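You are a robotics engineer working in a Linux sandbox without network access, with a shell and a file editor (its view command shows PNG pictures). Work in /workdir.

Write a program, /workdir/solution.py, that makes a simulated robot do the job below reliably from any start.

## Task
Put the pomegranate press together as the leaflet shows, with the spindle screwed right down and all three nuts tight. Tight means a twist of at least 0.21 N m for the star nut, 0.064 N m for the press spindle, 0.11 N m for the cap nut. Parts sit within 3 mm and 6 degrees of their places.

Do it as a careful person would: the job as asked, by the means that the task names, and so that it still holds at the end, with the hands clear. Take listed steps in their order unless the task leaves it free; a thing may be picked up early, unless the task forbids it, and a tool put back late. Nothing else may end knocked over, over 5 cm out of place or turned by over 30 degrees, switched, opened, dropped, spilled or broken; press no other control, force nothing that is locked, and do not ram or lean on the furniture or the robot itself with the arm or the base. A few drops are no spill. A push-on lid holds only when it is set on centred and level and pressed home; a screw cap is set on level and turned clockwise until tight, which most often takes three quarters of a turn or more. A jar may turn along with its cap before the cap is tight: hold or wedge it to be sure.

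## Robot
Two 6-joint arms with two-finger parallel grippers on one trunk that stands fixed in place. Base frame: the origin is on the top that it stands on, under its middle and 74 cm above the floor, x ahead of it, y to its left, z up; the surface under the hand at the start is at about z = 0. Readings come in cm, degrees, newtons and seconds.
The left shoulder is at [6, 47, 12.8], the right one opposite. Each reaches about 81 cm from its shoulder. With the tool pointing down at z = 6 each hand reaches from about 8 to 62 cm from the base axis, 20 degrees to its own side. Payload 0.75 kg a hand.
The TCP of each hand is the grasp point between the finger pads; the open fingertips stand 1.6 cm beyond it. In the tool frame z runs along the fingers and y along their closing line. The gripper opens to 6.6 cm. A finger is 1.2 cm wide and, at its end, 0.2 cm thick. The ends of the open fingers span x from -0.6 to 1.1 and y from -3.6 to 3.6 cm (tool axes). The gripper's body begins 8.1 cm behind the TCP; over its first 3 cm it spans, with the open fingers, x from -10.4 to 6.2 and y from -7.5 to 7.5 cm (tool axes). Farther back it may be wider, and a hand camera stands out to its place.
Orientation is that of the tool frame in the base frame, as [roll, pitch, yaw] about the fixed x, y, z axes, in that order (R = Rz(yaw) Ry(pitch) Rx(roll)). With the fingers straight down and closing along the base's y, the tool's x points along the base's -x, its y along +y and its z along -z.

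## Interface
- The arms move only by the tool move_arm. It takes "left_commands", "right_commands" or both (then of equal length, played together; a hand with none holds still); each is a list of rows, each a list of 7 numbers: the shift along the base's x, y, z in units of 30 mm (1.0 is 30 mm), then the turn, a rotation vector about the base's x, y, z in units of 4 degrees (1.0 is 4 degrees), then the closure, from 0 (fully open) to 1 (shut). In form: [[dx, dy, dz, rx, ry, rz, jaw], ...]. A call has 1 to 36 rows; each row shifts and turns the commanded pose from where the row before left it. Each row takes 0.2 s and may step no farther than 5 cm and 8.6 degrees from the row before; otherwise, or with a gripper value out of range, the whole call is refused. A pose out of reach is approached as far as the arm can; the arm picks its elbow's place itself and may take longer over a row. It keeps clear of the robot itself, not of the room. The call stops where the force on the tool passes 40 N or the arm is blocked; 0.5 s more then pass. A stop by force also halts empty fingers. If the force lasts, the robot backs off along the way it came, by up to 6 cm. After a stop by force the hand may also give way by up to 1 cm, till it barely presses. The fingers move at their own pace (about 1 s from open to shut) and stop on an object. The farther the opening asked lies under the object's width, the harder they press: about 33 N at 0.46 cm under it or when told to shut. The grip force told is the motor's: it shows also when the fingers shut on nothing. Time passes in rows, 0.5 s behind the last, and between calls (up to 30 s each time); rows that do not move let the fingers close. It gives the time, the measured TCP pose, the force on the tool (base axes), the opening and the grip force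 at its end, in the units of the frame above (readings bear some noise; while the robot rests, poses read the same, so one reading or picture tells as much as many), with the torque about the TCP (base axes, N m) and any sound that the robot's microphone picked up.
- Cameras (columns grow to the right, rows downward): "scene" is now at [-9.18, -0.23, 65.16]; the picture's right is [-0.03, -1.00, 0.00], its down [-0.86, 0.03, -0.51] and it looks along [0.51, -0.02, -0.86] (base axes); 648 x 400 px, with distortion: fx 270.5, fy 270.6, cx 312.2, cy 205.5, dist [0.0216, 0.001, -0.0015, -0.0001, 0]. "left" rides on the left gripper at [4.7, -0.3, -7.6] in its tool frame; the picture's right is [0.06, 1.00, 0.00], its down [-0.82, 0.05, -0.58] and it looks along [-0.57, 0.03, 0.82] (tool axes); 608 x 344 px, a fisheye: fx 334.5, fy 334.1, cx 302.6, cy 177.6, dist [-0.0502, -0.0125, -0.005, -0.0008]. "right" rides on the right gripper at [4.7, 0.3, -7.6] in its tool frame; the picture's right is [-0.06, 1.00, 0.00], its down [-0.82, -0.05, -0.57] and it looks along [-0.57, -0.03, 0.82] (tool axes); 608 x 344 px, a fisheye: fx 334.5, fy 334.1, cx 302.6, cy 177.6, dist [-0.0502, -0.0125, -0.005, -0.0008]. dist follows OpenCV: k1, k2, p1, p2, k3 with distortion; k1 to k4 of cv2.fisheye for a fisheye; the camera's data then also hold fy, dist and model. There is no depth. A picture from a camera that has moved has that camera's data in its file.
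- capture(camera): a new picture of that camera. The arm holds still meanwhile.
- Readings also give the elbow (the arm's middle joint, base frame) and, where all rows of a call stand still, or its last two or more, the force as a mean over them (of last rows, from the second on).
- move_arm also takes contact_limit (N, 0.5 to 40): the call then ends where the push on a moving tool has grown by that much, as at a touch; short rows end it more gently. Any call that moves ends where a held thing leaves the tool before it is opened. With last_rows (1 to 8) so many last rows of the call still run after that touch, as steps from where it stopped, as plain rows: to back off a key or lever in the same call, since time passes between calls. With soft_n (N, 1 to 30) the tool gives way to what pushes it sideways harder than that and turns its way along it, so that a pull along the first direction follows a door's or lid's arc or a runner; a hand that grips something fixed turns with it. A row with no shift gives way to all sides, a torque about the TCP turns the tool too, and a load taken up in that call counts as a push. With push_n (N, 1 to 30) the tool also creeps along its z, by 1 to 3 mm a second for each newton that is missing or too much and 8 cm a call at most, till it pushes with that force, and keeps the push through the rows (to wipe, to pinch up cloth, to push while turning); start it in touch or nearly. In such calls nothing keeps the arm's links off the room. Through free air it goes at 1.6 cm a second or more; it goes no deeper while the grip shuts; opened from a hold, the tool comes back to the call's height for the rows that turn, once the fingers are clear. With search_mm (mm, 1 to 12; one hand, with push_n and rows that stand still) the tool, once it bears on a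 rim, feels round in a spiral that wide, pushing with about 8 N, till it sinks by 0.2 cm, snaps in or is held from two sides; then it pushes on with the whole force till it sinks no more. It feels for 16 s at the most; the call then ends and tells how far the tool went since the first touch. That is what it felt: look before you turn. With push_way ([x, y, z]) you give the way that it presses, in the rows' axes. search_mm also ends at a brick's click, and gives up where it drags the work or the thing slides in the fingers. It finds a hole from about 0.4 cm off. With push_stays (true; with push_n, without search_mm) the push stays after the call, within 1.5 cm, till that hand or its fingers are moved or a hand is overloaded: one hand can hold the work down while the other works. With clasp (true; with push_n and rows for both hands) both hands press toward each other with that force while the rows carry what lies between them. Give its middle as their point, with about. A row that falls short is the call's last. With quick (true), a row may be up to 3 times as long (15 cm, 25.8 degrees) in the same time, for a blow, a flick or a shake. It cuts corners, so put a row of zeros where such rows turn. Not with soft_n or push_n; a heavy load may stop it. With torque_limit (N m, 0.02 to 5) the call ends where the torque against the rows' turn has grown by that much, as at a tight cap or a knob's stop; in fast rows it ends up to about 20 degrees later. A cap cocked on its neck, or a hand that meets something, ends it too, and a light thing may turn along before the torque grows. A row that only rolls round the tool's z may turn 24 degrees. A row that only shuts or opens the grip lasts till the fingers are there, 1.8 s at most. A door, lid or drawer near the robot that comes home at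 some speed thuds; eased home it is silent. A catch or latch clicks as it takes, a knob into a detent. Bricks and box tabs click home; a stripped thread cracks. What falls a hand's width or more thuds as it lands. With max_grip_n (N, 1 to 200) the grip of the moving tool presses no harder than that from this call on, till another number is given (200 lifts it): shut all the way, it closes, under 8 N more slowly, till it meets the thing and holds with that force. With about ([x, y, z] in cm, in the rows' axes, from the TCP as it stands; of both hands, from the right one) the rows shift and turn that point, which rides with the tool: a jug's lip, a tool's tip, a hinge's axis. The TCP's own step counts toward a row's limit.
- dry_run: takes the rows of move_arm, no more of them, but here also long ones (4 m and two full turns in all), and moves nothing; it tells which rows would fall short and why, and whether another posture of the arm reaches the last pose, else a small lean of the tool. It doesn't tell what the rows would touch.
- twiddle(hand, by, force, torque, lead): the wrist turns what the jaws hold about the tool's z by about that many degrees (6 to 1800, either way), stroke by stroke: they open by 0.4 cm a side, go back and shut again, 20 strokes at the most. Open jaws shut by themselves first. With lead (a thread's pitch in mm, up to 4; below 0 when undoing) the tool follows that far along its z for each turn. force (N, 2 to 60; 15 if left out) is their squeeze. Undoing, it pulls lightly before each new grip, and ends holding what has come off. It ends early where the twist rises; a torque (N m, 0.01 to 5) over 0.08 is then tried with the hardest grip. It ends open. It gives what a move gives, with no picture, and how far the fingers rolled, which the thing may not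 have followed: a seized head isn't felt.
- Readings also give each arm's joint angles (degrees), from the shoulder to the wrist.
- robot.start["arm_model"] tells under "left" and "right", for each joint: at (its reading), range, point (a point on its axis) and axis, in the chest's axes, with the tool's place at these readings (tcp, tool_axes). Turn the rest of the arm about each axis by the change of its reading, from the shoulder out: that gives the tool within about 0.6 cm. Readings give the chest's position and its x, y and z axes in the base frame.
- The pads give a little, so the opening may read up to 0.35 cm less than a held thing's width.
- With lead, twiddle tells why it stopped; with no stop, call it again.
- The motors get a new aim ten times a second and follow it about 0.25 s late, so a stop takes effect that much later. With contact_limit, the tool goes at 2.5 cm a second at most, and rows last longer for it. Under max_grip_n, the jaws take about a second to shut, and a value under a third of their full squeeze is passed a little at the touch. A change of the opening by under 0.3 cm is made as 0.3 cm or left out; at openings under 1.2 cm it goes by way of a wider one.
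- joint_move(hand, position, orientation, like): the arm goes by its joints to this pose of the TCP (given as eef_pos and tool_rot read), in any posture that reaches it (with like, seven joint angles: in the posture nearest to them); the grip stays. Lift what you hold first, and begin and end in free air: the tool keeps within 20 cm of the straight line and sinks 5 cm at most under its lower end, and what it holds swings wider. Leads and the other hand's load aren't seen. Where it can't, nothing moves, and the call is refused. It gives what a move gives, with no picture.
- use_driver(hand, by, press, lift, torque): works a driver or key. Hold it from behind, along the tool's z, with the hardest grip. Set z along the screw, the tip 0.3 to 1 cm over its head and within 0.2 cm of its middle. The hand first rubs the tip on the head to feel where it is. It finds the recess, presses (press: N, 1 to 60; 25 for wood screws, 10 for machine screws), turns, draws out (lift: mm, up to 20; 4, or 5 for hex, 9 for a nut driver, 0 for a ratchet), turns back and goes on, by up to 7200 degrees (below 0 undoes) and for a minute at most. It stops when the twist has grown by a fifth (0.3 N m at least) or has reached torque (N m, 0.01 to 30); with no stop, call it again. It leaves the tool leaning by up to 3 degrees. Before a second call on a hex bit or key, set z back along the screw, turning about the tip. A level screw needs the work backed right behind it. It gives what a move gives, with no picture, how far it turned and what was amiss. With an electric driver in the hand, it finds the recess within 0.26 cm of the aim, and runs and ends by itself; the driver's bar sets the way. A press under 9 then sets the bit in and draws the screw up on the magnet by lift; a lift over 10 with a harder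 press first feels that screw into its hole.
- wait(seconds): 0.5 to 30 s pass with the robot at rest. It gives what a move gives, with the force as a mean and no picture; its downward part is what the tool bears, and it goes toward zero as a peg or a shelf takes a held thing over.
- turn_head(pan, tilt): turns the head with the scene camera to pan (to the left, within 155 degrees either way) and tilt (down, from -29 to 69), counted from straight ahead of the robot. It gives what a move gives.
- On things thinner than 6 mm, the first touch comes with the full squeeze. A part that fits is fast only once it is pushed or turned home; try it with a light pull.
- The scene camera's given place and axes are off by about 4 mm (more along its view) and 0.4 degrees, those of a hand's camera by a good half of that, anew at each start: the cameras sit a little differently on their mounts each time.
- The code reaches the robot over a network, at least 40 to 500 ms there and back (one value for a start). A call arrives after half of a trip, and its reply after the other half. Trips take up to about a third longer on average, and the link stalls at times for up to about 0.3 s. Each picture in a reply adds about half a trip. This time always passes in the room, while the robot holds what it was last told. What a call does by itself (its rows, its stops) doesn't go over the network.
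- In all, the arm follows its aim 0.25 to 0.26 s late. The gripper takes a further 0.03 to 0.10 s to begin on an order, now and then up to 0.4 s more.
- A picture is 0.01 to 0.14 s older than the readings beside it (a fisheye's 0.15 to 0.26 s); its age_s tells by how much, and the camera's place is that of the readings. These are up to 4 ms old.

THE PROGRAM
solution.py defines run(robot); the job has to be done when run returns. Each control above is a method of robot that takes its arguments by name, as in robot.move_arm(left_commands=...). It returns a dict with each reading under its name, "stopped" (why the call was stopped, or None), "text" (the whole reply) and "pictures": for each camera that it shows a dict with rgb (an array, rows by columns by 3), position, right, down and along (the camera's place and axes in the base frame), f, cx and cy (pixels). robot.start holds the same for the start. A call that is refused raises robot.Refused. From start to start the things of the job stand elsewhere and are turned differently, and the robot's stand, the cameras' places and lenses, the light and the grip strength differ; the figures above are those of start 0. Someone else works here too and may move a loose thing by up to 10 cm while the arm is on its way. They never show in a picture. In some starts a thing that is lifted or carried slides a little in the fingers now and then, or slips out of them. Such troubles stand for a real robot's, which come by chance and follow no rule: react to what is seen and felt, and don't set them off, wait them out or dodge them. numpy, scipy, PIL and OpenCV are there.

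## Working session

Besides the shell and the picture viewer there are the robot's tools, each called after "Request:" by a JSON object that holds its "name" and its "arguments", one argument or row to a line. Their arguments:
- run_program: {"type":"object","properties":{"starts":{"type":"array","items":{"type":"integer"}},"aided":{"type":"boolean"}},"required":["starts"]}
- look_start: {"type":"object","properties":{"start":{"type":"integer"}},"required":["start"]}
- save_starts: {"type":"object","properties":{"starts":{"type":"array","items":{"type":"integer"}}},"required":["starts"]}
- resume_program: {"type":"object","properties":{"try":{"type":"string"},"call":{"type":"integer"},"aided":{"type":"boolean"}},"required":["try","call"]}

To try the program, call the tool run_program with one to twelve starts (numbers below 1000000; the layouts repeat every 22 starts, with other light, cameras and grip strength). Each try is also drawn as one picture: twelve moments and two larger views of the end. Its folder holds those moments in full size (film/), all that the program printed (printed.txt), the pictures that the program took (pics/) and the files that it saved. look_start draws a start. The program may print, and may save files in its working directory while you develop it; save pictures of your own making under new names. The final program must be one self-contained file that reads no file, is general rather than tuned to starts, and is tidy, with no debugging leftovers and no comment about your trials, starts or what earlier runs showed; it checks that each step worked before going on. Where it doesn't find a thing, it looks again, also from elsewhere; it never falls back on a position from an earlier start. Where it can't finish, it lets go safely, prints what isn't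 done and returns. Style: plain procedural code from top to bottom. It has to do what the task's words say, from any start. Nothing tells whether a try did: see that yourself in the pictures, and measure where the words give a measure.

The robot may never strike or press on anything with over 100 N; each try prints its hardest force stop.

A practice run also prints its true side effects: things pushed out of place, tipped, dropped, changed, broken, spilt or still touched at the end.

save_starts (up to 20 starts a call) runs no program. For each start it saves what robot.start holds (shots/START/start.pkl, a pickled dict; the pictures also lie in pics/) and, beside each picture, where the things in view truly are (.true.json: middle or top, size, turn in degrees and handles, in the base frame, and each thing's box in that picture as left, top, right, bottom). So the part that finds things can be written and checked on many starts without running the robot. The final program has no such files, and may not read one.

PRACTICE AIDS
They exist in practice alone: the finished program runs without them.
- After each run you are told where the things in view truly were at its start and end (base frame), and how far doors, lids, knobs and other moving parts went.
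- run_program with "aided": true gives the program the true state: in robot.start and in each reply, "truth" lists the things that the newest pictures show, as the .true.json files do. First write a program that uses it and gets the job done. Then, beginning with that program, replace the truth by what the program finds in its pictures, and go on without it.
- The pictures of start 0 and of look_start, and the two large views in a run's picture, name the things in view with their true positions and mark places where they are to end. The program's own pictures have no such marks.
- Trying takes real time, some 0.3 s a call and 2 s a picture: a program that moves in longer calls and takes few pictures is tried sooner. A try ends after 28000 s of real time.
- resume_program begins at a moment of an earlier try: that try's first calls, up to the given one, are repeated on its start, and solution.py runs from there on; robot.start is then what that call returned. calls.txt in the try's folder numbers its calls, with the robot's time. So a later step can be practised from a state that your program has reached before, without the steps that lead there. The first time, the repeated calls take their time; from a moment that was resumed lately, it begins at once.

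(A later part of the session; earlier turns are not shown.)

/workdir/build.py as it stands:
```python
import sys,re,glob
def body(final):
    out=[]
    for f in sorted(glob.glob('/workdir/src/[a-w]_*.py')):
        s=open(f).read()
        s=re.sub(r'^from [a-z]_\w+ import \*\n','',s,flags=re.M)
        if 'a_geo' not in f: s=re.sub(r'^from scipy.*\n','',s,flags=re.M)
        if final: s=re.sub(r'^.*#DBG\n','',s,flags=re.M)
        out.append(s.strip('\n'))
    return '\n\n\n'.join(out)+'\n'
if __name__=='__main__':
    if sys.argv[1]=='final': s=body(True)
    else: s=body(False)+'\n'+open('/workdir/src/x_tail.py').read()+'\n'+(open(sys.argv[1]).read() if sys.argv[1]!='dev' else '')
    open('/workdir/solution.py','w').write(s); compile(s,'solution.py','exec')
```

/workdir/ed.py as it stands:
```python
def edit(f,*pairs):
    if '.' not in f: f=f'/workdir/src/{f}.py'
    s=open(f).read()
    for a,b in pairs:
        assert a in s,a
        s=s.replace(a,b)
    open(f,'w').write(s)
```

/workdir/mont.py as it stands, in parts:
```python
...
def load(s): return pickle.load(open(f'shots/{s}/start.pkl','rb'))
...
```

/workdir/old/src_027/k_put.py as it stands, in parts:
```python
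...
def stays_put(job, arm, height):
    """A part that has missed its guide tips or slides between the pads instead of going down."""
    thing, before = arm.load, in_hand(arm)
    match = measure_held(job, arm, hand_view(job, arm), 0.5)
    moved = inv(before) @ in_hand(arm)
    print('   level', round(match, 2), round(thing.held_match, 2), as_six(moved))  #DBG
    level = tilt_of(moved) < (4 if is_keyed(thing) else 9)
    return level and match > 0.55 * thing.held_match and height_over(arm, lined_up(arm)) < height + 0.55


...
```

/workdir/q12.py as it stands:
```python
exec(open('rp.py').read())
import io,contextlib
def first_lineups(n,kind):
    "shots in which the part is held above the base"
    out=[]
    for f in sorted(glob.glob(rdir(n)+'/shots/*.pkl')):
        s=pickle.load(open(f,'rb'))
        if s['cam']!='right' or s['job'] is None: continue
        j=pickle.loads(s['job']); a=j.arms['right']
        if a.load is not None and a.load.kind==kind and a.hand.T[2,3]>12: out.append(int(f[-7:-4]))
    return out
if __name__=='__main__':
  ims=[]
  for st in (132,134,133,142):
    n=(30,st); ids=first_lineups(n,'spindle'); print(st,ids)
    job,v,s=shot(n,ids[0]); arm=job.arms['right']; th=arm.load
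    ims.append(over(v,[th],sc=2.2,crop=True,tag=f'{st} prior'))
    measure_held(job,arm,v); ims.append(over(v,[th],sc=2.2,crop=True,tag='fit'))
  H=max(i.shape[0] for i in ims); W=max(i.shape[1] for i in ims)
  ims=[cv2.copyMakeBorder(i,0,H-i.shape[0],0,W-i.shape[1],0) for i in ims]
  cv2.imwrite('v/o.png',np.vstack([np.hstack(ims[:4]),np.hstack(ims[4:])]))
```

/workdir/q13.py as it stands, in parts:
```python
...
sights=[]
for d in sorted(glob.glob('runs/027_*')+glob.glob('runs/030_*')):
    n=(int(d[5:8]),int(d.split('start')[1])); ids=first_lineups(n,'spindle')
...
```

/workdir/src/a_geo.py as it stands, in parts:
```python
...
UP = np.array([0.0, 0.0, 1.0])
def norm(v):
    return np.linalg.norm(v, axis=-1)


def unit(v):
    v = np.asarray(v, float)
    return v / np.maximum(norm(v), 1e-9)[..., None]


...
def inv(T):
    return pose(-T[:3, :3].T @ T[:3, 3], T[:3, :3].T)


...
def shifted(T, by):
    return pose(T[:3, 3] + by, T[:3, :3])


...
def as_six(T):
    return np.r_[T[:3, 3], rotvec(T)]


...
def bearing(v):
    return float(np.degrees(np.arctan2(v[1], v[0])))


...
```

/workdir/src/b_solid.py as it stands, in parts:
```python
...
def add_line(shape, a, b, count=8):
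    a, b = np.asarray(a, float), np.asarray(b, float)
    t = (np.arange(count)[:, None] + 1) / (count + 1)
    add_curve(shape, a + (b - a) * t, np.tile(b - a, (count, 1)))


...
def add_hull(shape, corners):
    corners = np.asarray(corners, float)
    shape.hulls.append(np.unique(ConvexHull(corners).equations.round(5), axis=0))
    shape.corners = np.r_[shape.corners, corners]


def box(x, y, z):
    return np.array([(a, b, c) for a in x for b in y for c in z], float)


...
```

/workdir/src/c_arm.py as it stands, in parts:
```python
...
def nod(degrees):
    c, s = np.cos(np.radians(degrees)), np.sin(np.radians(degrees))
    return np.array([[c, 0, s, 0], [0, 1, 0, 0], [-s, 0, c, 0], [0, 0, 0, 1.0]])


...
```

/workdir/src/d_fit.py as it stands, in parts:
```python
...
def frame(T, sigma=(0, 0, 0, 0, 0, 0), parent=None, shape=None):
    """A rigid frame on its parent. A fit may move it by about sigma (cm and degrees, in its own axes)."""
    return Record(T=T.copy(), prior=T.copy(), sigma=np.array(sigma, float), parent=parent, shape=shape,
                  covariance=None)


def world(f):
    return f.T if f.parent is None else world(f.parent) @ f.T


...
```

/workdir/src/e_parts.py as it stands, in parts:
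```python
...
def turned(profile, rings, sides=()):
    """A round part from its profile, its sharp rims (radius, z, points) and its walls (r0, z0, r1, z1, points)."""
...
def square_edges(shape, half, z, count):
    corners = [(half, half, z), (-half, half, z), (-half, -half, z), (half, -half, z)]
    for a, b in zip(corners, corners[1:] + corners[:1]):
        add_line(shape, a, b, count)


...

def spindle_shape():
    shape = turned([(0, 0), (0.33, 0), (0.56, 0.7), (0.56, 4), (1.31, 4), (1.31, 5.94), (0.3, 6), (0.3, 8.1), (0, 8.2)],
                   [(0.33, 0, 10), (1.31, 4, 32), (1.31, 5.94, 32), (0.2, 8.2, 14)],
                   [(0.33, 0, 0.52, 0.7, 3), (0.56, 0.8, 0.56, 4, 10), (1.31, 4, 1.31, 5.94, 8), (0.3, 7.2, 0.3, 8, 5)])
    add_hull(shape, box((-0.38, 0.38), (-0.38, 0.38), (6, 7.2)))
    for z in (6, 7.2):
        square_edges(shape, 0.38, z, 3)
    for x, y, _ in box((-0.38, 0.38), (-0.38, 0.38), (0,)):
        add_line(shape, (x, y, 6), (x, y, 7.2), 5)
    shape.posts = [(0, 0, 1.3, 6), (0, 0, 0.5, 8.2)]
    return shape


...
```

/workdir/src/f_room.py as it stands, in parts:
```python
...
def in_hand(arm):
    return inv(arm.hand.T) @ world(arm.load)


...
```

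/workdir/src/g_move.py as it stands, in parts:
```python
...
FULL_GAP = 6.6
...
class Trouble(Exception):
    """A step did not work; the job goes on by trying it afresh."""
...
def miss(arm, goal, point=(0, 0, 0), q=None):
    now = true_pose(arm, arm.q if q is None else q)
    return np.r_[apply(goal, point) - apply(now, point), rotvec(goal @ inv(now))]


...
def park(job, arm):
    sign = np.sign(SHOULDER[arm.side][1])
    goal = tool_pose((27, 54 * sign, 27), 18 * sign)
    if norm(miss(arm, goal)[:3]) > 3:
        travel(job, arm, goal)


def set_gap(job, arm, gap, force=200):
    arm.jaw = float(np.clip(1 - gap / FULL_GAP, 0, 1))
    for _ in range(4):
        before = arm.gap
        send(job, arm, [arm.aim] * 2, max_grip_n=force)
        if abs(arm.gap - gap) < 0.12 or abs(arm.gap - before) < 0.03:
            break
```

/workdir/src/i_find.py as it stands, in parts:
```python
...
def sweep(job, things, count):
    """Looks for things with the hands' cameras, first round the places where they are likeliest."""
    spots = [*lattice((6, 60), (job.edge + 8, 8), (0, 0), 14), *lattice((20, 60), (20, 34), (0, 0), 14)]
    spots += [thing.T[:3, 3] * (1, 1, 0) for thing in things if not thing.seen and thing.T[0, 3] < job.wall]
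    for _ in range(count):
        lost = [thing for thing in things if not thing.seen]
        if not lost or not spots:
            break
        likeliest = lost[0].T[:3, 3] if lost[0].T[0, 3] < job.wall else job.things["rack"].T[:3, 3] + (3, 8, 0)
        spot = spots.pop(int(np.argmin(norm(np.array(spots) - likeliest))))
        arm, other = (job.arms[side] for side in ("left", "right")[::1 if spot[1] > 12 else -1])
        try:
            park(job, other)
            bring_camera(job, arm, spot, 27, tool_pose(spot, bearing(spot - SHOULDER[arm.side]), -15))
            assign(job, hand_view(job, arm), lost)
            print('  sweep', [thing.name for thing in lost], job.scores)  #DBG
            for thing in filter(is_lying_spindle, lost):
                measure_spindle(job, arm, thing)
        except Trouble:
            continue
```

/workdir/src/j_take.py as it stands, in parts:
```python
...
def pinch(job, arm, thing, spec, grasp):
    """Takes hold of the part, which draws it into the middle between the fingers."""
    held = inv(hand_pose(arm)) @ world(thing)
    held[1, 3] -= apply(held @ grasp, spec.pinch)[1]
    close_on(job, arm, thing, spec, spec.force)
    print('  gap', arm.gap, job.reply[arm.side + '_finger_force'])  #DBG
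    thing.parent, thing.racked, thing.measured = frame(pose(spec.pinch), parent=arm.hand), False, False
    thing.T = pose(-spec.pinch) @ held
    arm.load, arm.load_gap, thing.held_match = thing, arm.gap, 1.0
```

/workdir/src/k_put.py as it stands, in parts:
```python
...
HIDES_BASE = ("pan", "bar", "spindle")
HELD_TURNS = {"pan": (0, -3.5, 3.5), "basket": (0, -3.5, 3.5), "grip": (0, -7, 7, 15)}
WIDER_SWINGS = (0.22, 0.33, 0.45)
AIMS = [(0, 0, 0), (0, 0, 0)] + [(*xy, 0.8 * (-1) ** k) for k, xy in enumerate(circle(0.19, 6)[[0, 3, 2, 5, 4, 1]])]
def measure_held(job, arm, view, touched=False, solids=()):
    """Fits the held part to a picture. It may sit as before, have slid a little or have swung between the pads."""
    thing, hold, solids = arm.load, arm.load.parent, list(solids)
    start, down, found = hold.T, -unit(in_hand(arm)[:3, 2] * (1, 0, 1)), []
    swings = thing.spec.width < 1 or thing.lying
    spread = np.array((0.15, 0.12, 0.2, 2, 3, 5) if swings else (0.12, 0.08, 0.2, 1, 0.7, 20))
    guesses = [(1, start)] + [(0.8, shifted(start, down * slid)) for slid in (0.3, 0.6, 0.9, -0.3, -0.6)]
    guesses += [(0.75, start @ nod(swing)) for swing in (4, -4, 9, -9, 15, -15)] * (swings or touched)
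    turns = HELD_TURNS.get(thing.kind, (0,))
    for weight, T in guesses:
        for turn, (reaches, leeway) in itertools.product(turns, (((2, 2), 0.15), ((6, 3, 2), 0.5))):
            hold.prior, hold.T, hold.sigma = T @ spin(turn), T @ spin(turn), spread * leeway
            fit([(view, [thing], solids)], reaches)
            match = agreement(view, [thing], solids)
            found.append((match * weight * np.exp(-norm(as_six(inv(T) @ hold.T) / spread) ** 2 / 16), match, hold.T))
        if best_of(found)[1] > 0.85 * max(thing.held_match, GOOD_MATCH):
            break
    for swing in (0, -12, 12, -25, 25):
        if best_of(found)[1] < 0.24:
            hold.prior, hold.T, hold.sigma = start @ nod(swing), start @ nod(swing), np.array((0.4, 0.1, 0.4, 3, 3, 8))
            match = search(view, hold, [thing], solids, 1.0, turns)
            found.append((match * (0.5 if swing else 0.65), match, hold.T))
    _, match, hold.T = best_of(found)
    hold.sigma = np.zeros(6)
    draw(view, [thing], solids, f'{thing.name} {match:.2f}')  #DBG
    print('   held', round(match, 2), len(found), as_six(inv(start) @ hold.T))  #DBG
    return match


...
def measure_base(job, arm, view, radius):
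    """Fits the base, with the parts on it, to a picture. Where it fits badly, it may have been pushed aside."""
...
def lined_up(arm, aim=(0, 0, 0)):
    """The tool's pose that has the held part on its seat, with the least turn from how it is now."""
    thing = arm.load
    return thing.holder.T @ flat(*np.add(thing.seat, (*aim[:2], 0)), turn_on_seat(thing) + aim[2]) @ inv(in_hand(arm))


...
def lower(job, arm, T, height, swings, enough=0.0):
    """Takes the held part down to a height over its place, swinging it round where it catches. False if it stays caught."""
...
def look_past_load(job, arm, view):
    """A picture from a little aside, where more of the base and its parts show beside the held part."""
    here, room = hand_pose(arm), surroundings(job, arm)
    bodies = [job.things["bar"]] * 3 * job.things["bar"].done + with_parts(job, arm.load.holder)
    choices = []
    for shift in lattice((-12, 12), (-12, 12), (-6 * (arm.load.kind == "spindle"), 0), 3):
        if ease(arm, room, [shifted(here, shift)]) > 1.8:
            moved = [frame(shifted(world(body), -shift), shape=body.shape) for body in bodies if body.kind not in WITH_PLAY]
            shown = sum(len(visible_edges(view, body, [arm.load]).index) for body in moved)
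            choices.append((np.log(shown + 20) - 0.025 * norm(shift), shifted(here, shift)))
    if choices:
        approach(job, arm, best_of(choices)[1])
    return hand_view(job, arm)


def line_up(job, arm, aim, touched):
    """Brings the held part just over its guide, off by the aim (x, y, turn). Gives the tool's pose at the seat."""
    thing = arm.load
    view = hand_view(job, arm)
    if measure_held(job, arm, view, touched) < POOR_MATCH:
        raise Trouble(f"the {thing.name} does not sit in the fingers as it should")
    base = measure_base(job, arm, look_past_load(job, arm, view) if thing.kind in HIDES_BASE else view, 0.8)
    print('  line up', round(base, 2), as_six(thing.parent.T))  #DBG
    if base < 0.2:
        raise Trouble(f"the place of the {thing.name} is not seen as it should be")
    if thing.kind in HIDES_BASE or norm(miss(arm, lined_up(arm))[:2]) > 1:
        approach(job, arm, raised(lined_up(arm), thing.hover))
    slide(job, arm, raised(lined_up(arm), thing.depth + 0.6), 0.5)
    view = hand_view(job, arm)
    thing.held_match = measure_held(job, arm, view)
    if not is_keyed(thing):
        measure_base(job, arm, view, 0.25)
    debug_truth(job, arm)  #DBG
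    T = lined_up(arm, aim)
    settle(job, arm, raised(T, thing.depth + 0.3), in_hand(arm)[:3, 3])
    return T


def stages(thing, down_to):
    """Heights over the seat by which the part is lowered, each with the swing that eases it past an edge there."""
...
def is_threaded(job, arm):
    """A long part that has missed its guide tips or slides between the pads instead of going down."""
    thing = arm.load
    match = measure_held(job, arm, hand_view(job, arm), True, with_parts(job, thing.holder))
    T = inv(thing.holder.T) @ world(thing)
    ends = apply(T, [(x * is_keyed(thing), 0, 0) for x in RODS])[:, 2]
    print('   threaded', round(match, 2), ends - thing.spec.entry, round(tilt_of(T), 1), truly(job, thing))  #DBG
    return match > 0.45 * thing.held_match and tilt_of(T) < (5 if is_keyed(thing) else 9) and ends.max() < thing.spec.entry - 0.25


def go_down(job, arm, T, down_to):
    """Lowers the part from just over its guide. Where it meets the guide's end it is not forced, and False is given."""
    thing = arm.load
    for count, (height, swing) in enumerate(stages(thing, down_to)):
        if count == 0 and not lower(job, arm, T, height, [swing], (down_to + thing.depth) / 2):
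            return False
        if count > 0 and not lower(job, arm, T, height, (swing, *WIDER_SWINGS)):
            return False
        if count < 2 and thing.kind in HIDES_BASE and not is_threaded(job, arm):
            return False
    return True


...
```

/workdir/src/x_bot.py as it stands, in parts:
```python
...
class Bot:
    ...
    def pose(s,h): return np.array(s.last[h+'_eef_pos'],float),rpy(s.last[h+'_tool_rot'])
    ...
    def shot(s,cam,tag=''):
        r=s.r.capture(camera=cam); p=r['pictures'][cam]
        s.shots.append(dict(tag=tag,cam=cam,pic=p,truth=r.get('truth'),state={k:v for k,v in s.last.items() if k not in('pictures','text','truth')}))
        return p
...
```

View /workdir/v/o.png

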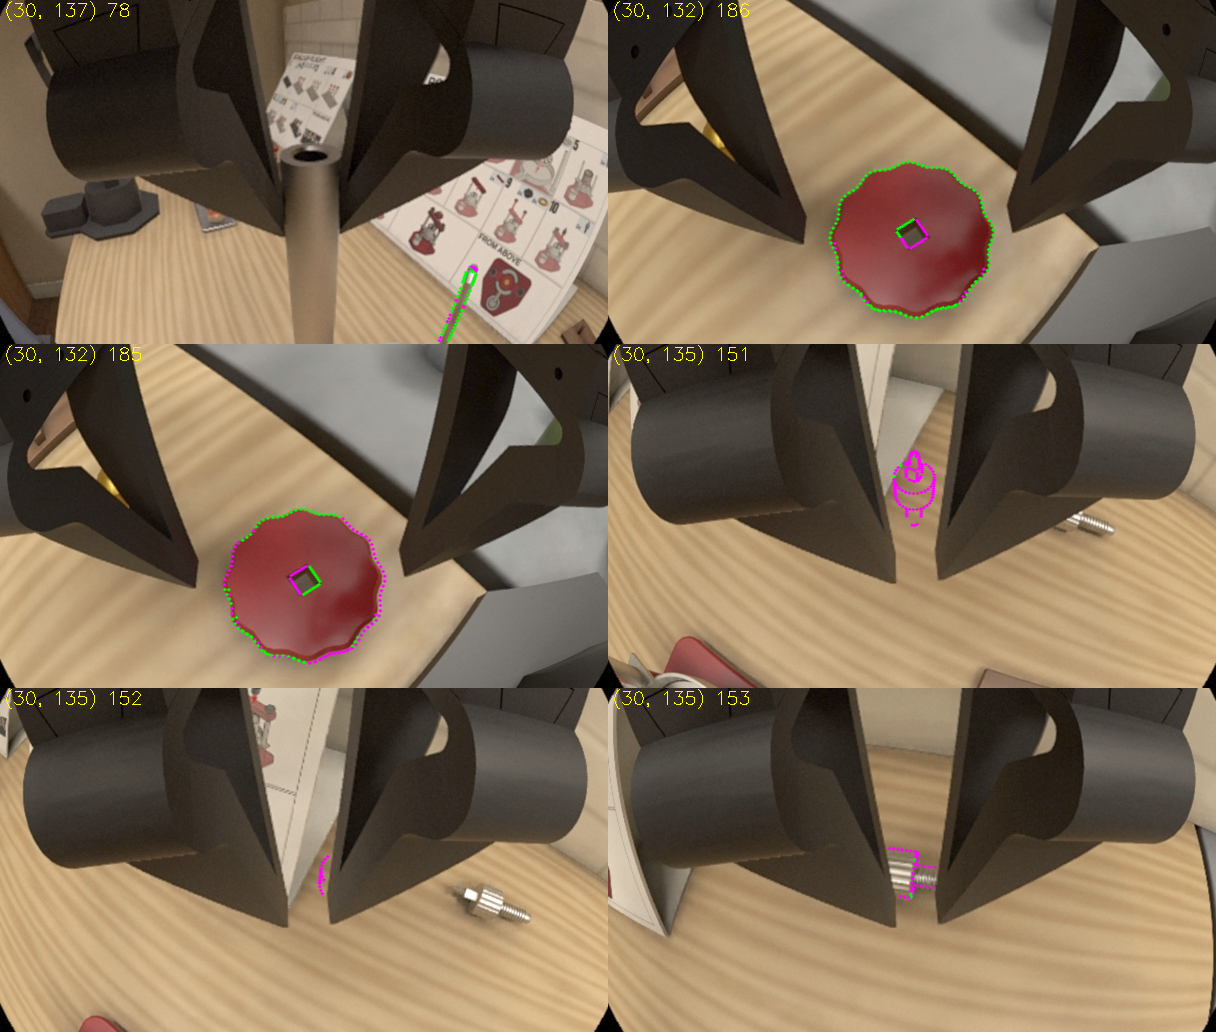

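```bash
cd /workdir && cat > /tmp/p3.py <<'EOF'
exec(open('/workdir/ed.py').read())
s=open('/workdir/src/e_parts.py').read()
edit('e_parts',(s[s.index('def spindle_shape'):s.index('    shape.posts = [(0, 0, 1.3, 6)')],'''def spindle_shape():
    collar = [(1.2, 3.86), (1.31, 3.96), (1.31, 5.93), (1.2, 6.03)]
    shape = turned([(0, 0), (0.33, 0), (0.56, 0.7), (0.56, 3.86), *collar, (0.29, 6.03), (0.29, 8.1), (0, 8.2)],
                   [(0.33, 0, 10), *[(*rim, 32) for rim in collar], (0.2, 8.18, 14)],
                   [(0.33, 0, 0.52, 0.7, 3), (0.585, 0.8, 0.585, 3.8, 10), (1.31, 4, 1.31, 5.9, 8), (0.29, 7.3, 0.29, 8, 5)])
    add_hull(shape, box((-0.38, 0.38), (-0.38, 0.38), (6, 7.16)))
    for z in (6.03, 7.17):
        square_edges(shape, 0.39, z, 3)
    for x, y, _ in box((-0.39, 0.39), (-0.39, 0.39), (0,)):
        add_line(shape, (x, y, 6), (x, y, 7.2), 5)
'''))
edit('j_take',('''    thing.parent, thing.racked, thing.measured = frame(pose(spec.pinch), parent=arm.hand), False, False
    thing.T = pose(-spec.pinch) @ held
''','''    hold = frame(pose(spec.pinch) @ nod(bearing(held[[2, 0], 2])), parent=arm.hand)
    thing.T, thing.parent, thing.racked, thing.measured = inv(hold.T) @ held, hold, False, False
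'''))
edit('k_put',
('''    start, down, found = hold.T, -unit(in_hand(arm)[:3, 2] * (1, 0, 1)), []
    swings = thing.spec.width < 1 or thing.lying
''','''    start, found, swings = hold.T, [], thing.spec.width < 1
'''),
('''[(0.8, shifted(start, down * slid)) for slid in (0.3, 0.6, 0.9, -0.3, -0.6)]''','''[(0.8, start @ pose(UP * slid)) for slid in (-0.3, -0.6, -0.9, 0.3, 0.6, 0.9)]'''),
('"grip": (0, -7, 7, 15)}','"grip": (0, -7, 7, 15), "spindle": (0, -22, 22, 45)}'),
('WIDER_SWINGS = (','EASILY_TIPPED = ("pan", "plunger", "spindle")\nWIDER_SWINGS = ('),
('''    """Lowers the part from just over its guide. Where it meets the guide's end it is not forced, and False is given."""
    thing = arm.load
    for count, (height, swing) in enumerate(stages(thing, down_to)):
        if count == 0 and not lower(job, arm, T, height, [swing], (down_to + thing.depth) / 2):
            return False
        if count > 0 and not lower(job, arm, T, height, (swing, *WIDER_SWINGS)):
            return False
        if count < 2 and thing.kind in HIDES_BASE and not is_threaded(job, arm):
            return False
''','''    """Lowers the part from just over its guide. False if it has missed the guide or stays caught."""
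    thing = arm.load
    for count, (height, swing) in enumerate(stages(thing, down_to)):
        wider = WIDER_SWINGS if count else () if thing.kind in EASILY_TIPPED else WIDER_SWINGS[:2]
        if not lower(job, arm, T, height, (swing, *wider), 0 if count else (down_to + thing.depth) / 2):
            return False
        if count < 2 and thing.kind in HIDES_BASE + ("washer",) and not is_threaded(job, arm):
            return False
'''),
('A long part that has missed','A part that has missed'),
('''    base = measure_base(job, arm, look_past_load(job, arm, view) if thing.kind in HIDES_BASE else view, 0.8)
    print('  line up', round(base, 2), as_six(thing.parent.T))  #DBG
    if base < 0.2:
        raise Trouble(f"the place of the {thing.name} is not seen as it should be")
    if thing.kind in HIDES_BASE or norm(miss(arm, lined_up(arm))[:2]) > 1:
''','''    base = 0 if thing.kind in HIDES_BASE else measure_base(job, arm, view, 0.8)
    for _ in range(2):
        if base < 0.2:
            view = look_past_load(job, arm, view)
            base = measure_base(job, arm, view, 0.8)
    print('  line up', round(base, 2), as_six(thing.parent.T))  #DBG
    if base < 0.2:
        raise Trouble(f"the place of the {thing.name} is not seen as it should be")
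    if norm(miss(arm, lined_up(arm))[:2]) > 1:
'''),
('(-6 * (arm.load.kind == "spindle"), 0), 3)','(-6 * arm.load.lying, 0), 3)'),
)
edit('i_find',('''            park(job, other)
''','''            park(job, other)
            set_gap(job, arm, FULL_GAP)
'''))
edit('g_move',('''    arm.jaw = float(np.clip(1 - gap / FULL_GAP, 0, 1))
    for _ in range(4):
''','''    if gap == FULL_GAP and arm.jaw == 0:
        return
    arm.jaw = float(np.clip(1 - gap / FULL_GAP, 0, 1))
    for _ in range(4):
'''))
EOF
python /tmp/p3.py && python build.py dev && cat > q15.py <<'EOF'
exec(open('q12.py').read().split("if __name__")[0])
def convert(arm):
    th=arm.load; held=in_hand(arm); h=th.parent; h.T=h.T@nod(bearing(held[[2,0],2])); th.T=inv(h.T)@held
def draw(*a): pass
for d in sorted(glob.glob('runs/027_*')):
    n=(27,int(d.split('start')[1]))
    for i in first_lineups(n,'washer'):
        job,v,s=shot(n,i); arm=job.arms['right']; convert(arm); th=arm.load
        h=(inv(th.holder.T)@world(th))[2,3]
        if h<18.8:
            print(n,i,round(h,2),round(th.held_match,2),end=''); 
            with contextlib.redirect_stdout(io.StringIO()) as f: r=is_threaded(job,arm)
            print(r,f.getvalue().replace('\n',' ')[:150])
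for d in sorted(glob.glob('runs/027_*')+glob.glob('runs/030_*')):
    n=(int(d[5:8]),int(d.split('start')[1])); ids=first_lineups(n,'spindle')
    if not ids: continue
    job,v,s=shot(n,ids[0]); arm=job.arms['right']; convert(arm); arm.load.held_match=1; print(n,end=''); t=time.time(); measure_held(job,arm,v)
print(time.time()-t)
EOF
python q15.py
```

```text
(27, 112) 85 18.31 0.37True    held 0.23 31 [ 0.    0.   -0.   -0.01 -0.01  0.02]    threaded 0.23 [-0.69 -0.69] 2.6 | true [-6.88 -0.03 18.4 ] tilt 3 yaw 37 base [  26.2  -30.4 
(27, 112) 92 18.31 0.35True    held 0.29 26 [-0.02 -0.01  0.01  0.   -0.02  0.16]    threaded 0.29 [-0.69 -0.69] 3.6 | true [ 6.71  0.09 18.4 ] tilt 4 yaw 66 base [  26.2  -30.4 
(27, 114) 99 18.24 0.3True    held 0.23 31 [0.03 0.   0.02 0.   0.01 0.  ]    threaded 0.23 [-0.74 -0.74] 1.6 | true [-6.84  0.07 18.3 ] tilt 10 yaw 60 base [ 36.  -15.3 -92. ] 
(27, 114) 104 18.56 0.4True    held 0.36 2 [ 0.01 -0.01  0.08 -0.01 -0.03  0.35]    threaded 0.36 [-0.36 -0.36] 2.1 | true [-6.83  0.16 19.  ] tilt 2 yaw -85 base [ 36.  -15.3 -9
(27, 114) 111 18.49 0.35True    held 0.3 2 [-0.   -0.01 -0.    0.   -0.01  0.29]    threaded 0.3 [-0.51 -0.51] 2.2 | true [ 6.89  0.05 18.5 ] tilt 2 yaw -26 base [ 36.  -15.3 -92.
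(27, 116) 111 18.39 0.28True    held 0.24 26 [-0.   -0.01 -0.02  0.   -0.    0.41]    threaded 0.24 [-0.63 -0.63] 2.2 | true [-6.9  0.  18.4] tilt 1 yaw -5 base [ 35.5 -20.  -90. 
(27, 116) 118 18.16 0.36True    held 0.24 31 [ 0.   -0.    0.   -0.   -0.    0.03]    threaded 0.24 [-0.84 -0.84] 2.2 | true [ 6.7  0.  18.2] tilt 2 yaw -38 base [ 35.5 -20.  -90.
(27, 118) 101 18.13 0.4False    held 0.18 31 [ 0.02  0.    0.03  0.01  0.   -0.04]    threaded 0.18 [-0.85 -0.85] 1.3 | true [-6.75 -0.08 18.2 ] tilt 3 yaw 35 base [ 29.6 -10.  -8
(27, 118) 106 18.65 0.33True    held 0.32 2 [ 0.01  0.01  0.02 -0.01  0.    0.76]    threaded 0.32 [-0.33 -0.33] 1.5 | true [-6.71  0.2  19.21] tilt 21 yaw -129 base [ 29.6 -10.  
(27, 121) 96 18.09 0.32True    held 0.32 2 [-0.01 -0.   -0.01 -0.   -0.   -0.16]    threaded 0.32 [-0.92 -0.92] 2.5 | true [-6.74 -0.04 18.3 ] tilt 2 yaw 90 base [ 36.2 -17.5 -87
(27, 121) 103 18.3 0.34True    held 0.29 26 [ 0.   -0.01 -0.01  0.01  0.02  0.52]    threaded 0.29 [-0.71 -0.71] 1.9 | true [ 6.78 -0.05 18.4 ] tilt 2 yaw -179 base [ 36.2 -17.5 
(27, 122) 104 18.45 0.24True    held 0.23 31 [ 0.03  0.02  0.04 -0.01  0.    2.82]    threaded 0.23 [-0.51 -0.51] 3.7 | true [-6.93  0.   18.5 ] tilt 11 yaw 129 base [ 35.8  -8.8 
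(27, 124) 131 18.17 0.48True    held 0.44 2 [ 0.06  0.    0.03 -0.01  0.03 -0.4 ]    threaded 0.44 [-0.8 -0.8] 2.5 | true [-6.81 -0.08 18.3 ] tilt 2 yaw -96 base [ 32.8 -16.7 -95.
(27, 124) 138 18.44 0.4True    held 0.43 16 [-0.   -0.   -0.01  0.    4.    0.03]    threaded 0.43 [-0.56 -0.56] 4.0 | true [ 6.71  0.09 18.6 ] tilt 6 yaw 115 base [ 32.8 -16.7 -
(27, 129) 101 18.04 0.44True    held 0.38 2 [-0.    0.    0.03  0.01 -0.04  0.15]    threaded 0.38 [-0.93 -0.93] 2.3 | true [-6.78 -0.06 18.1 ] tilt 5 yaw -141 base [29.4 -6.6 -3.
(27, 129) 108 18.35 0.38True    held 0.26 26 [ 0.02 -0.01  0.02  0.01  0.    0.87]    threaded 0.26 [-0.63 -0.63] 1.8 | true [ 6.74 -0.04 18.5 ] tilt 2 yaw -82 base [29.4 -6.6 -3.
(27, 112)   held 0.37 56 [ 0.03 -0.    0.04 -0.5   0.02 10.55]
(27, 114)   held 0.45 56 [-0.02 -0.01  0.04 -1.05  0.01 -3.88]
(27, 116)   held 0.43 56 [ 0.01 -0.02 -0.04 -0.05  0.09  4.4 ]
(27, 121)   held 0.3 56 [-0.    0.01  0.94 -0.26 -0.14 -0.28]
(27, 124)   held 0.39 56 [-0.06 -0.   -0.07 -0.27 -0.08  1.59]
(27, 129)   held 0.29 56 [ 0.03 -0.03 -0.    0.54  0.04  3.61]
(30, 132)   held 0.35 56 [-0.08 -0.    0.01 -0.24  0.03 11.88]
(30, 133)   held 0.36 56 [  0.01   0.01  -0.04  -0.06  -0.02 -14.93]
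(30, 134)   held 0.34 56 [-0.01 -0.02  0.07  0.87 -0.03  3.27]
(30, 136)   held 0.45 56 [-0.01 -0.02 -0.01 -0.71  0.27 -9.33]
(30, 137)   held 0.37 56 [ 0.03  0.01 -0.01  0.16  0.2   1.08]
(30, 138)   held 0.37 56 [ -0.03   0.03  -0.03  -0.34   0.09 -12.79]
(30, 139)   held 0.31 56 [ 0.05 -0.02  0.02 -0.8   0.04 -3.05]
(30, 140)   held 0.36 56 [ 0.05 -0.01  0.02 -0.52  0.12 -0.31]
(30, 142)   held 0.42 56 [ 0.   -0.01  0.   -0.3   0.26 -0.45]
(30, 144)   held 0.34 56 [  0.    -0.05   0.08   0.24  -0.02 -29.45]
0.34726595878601074
```

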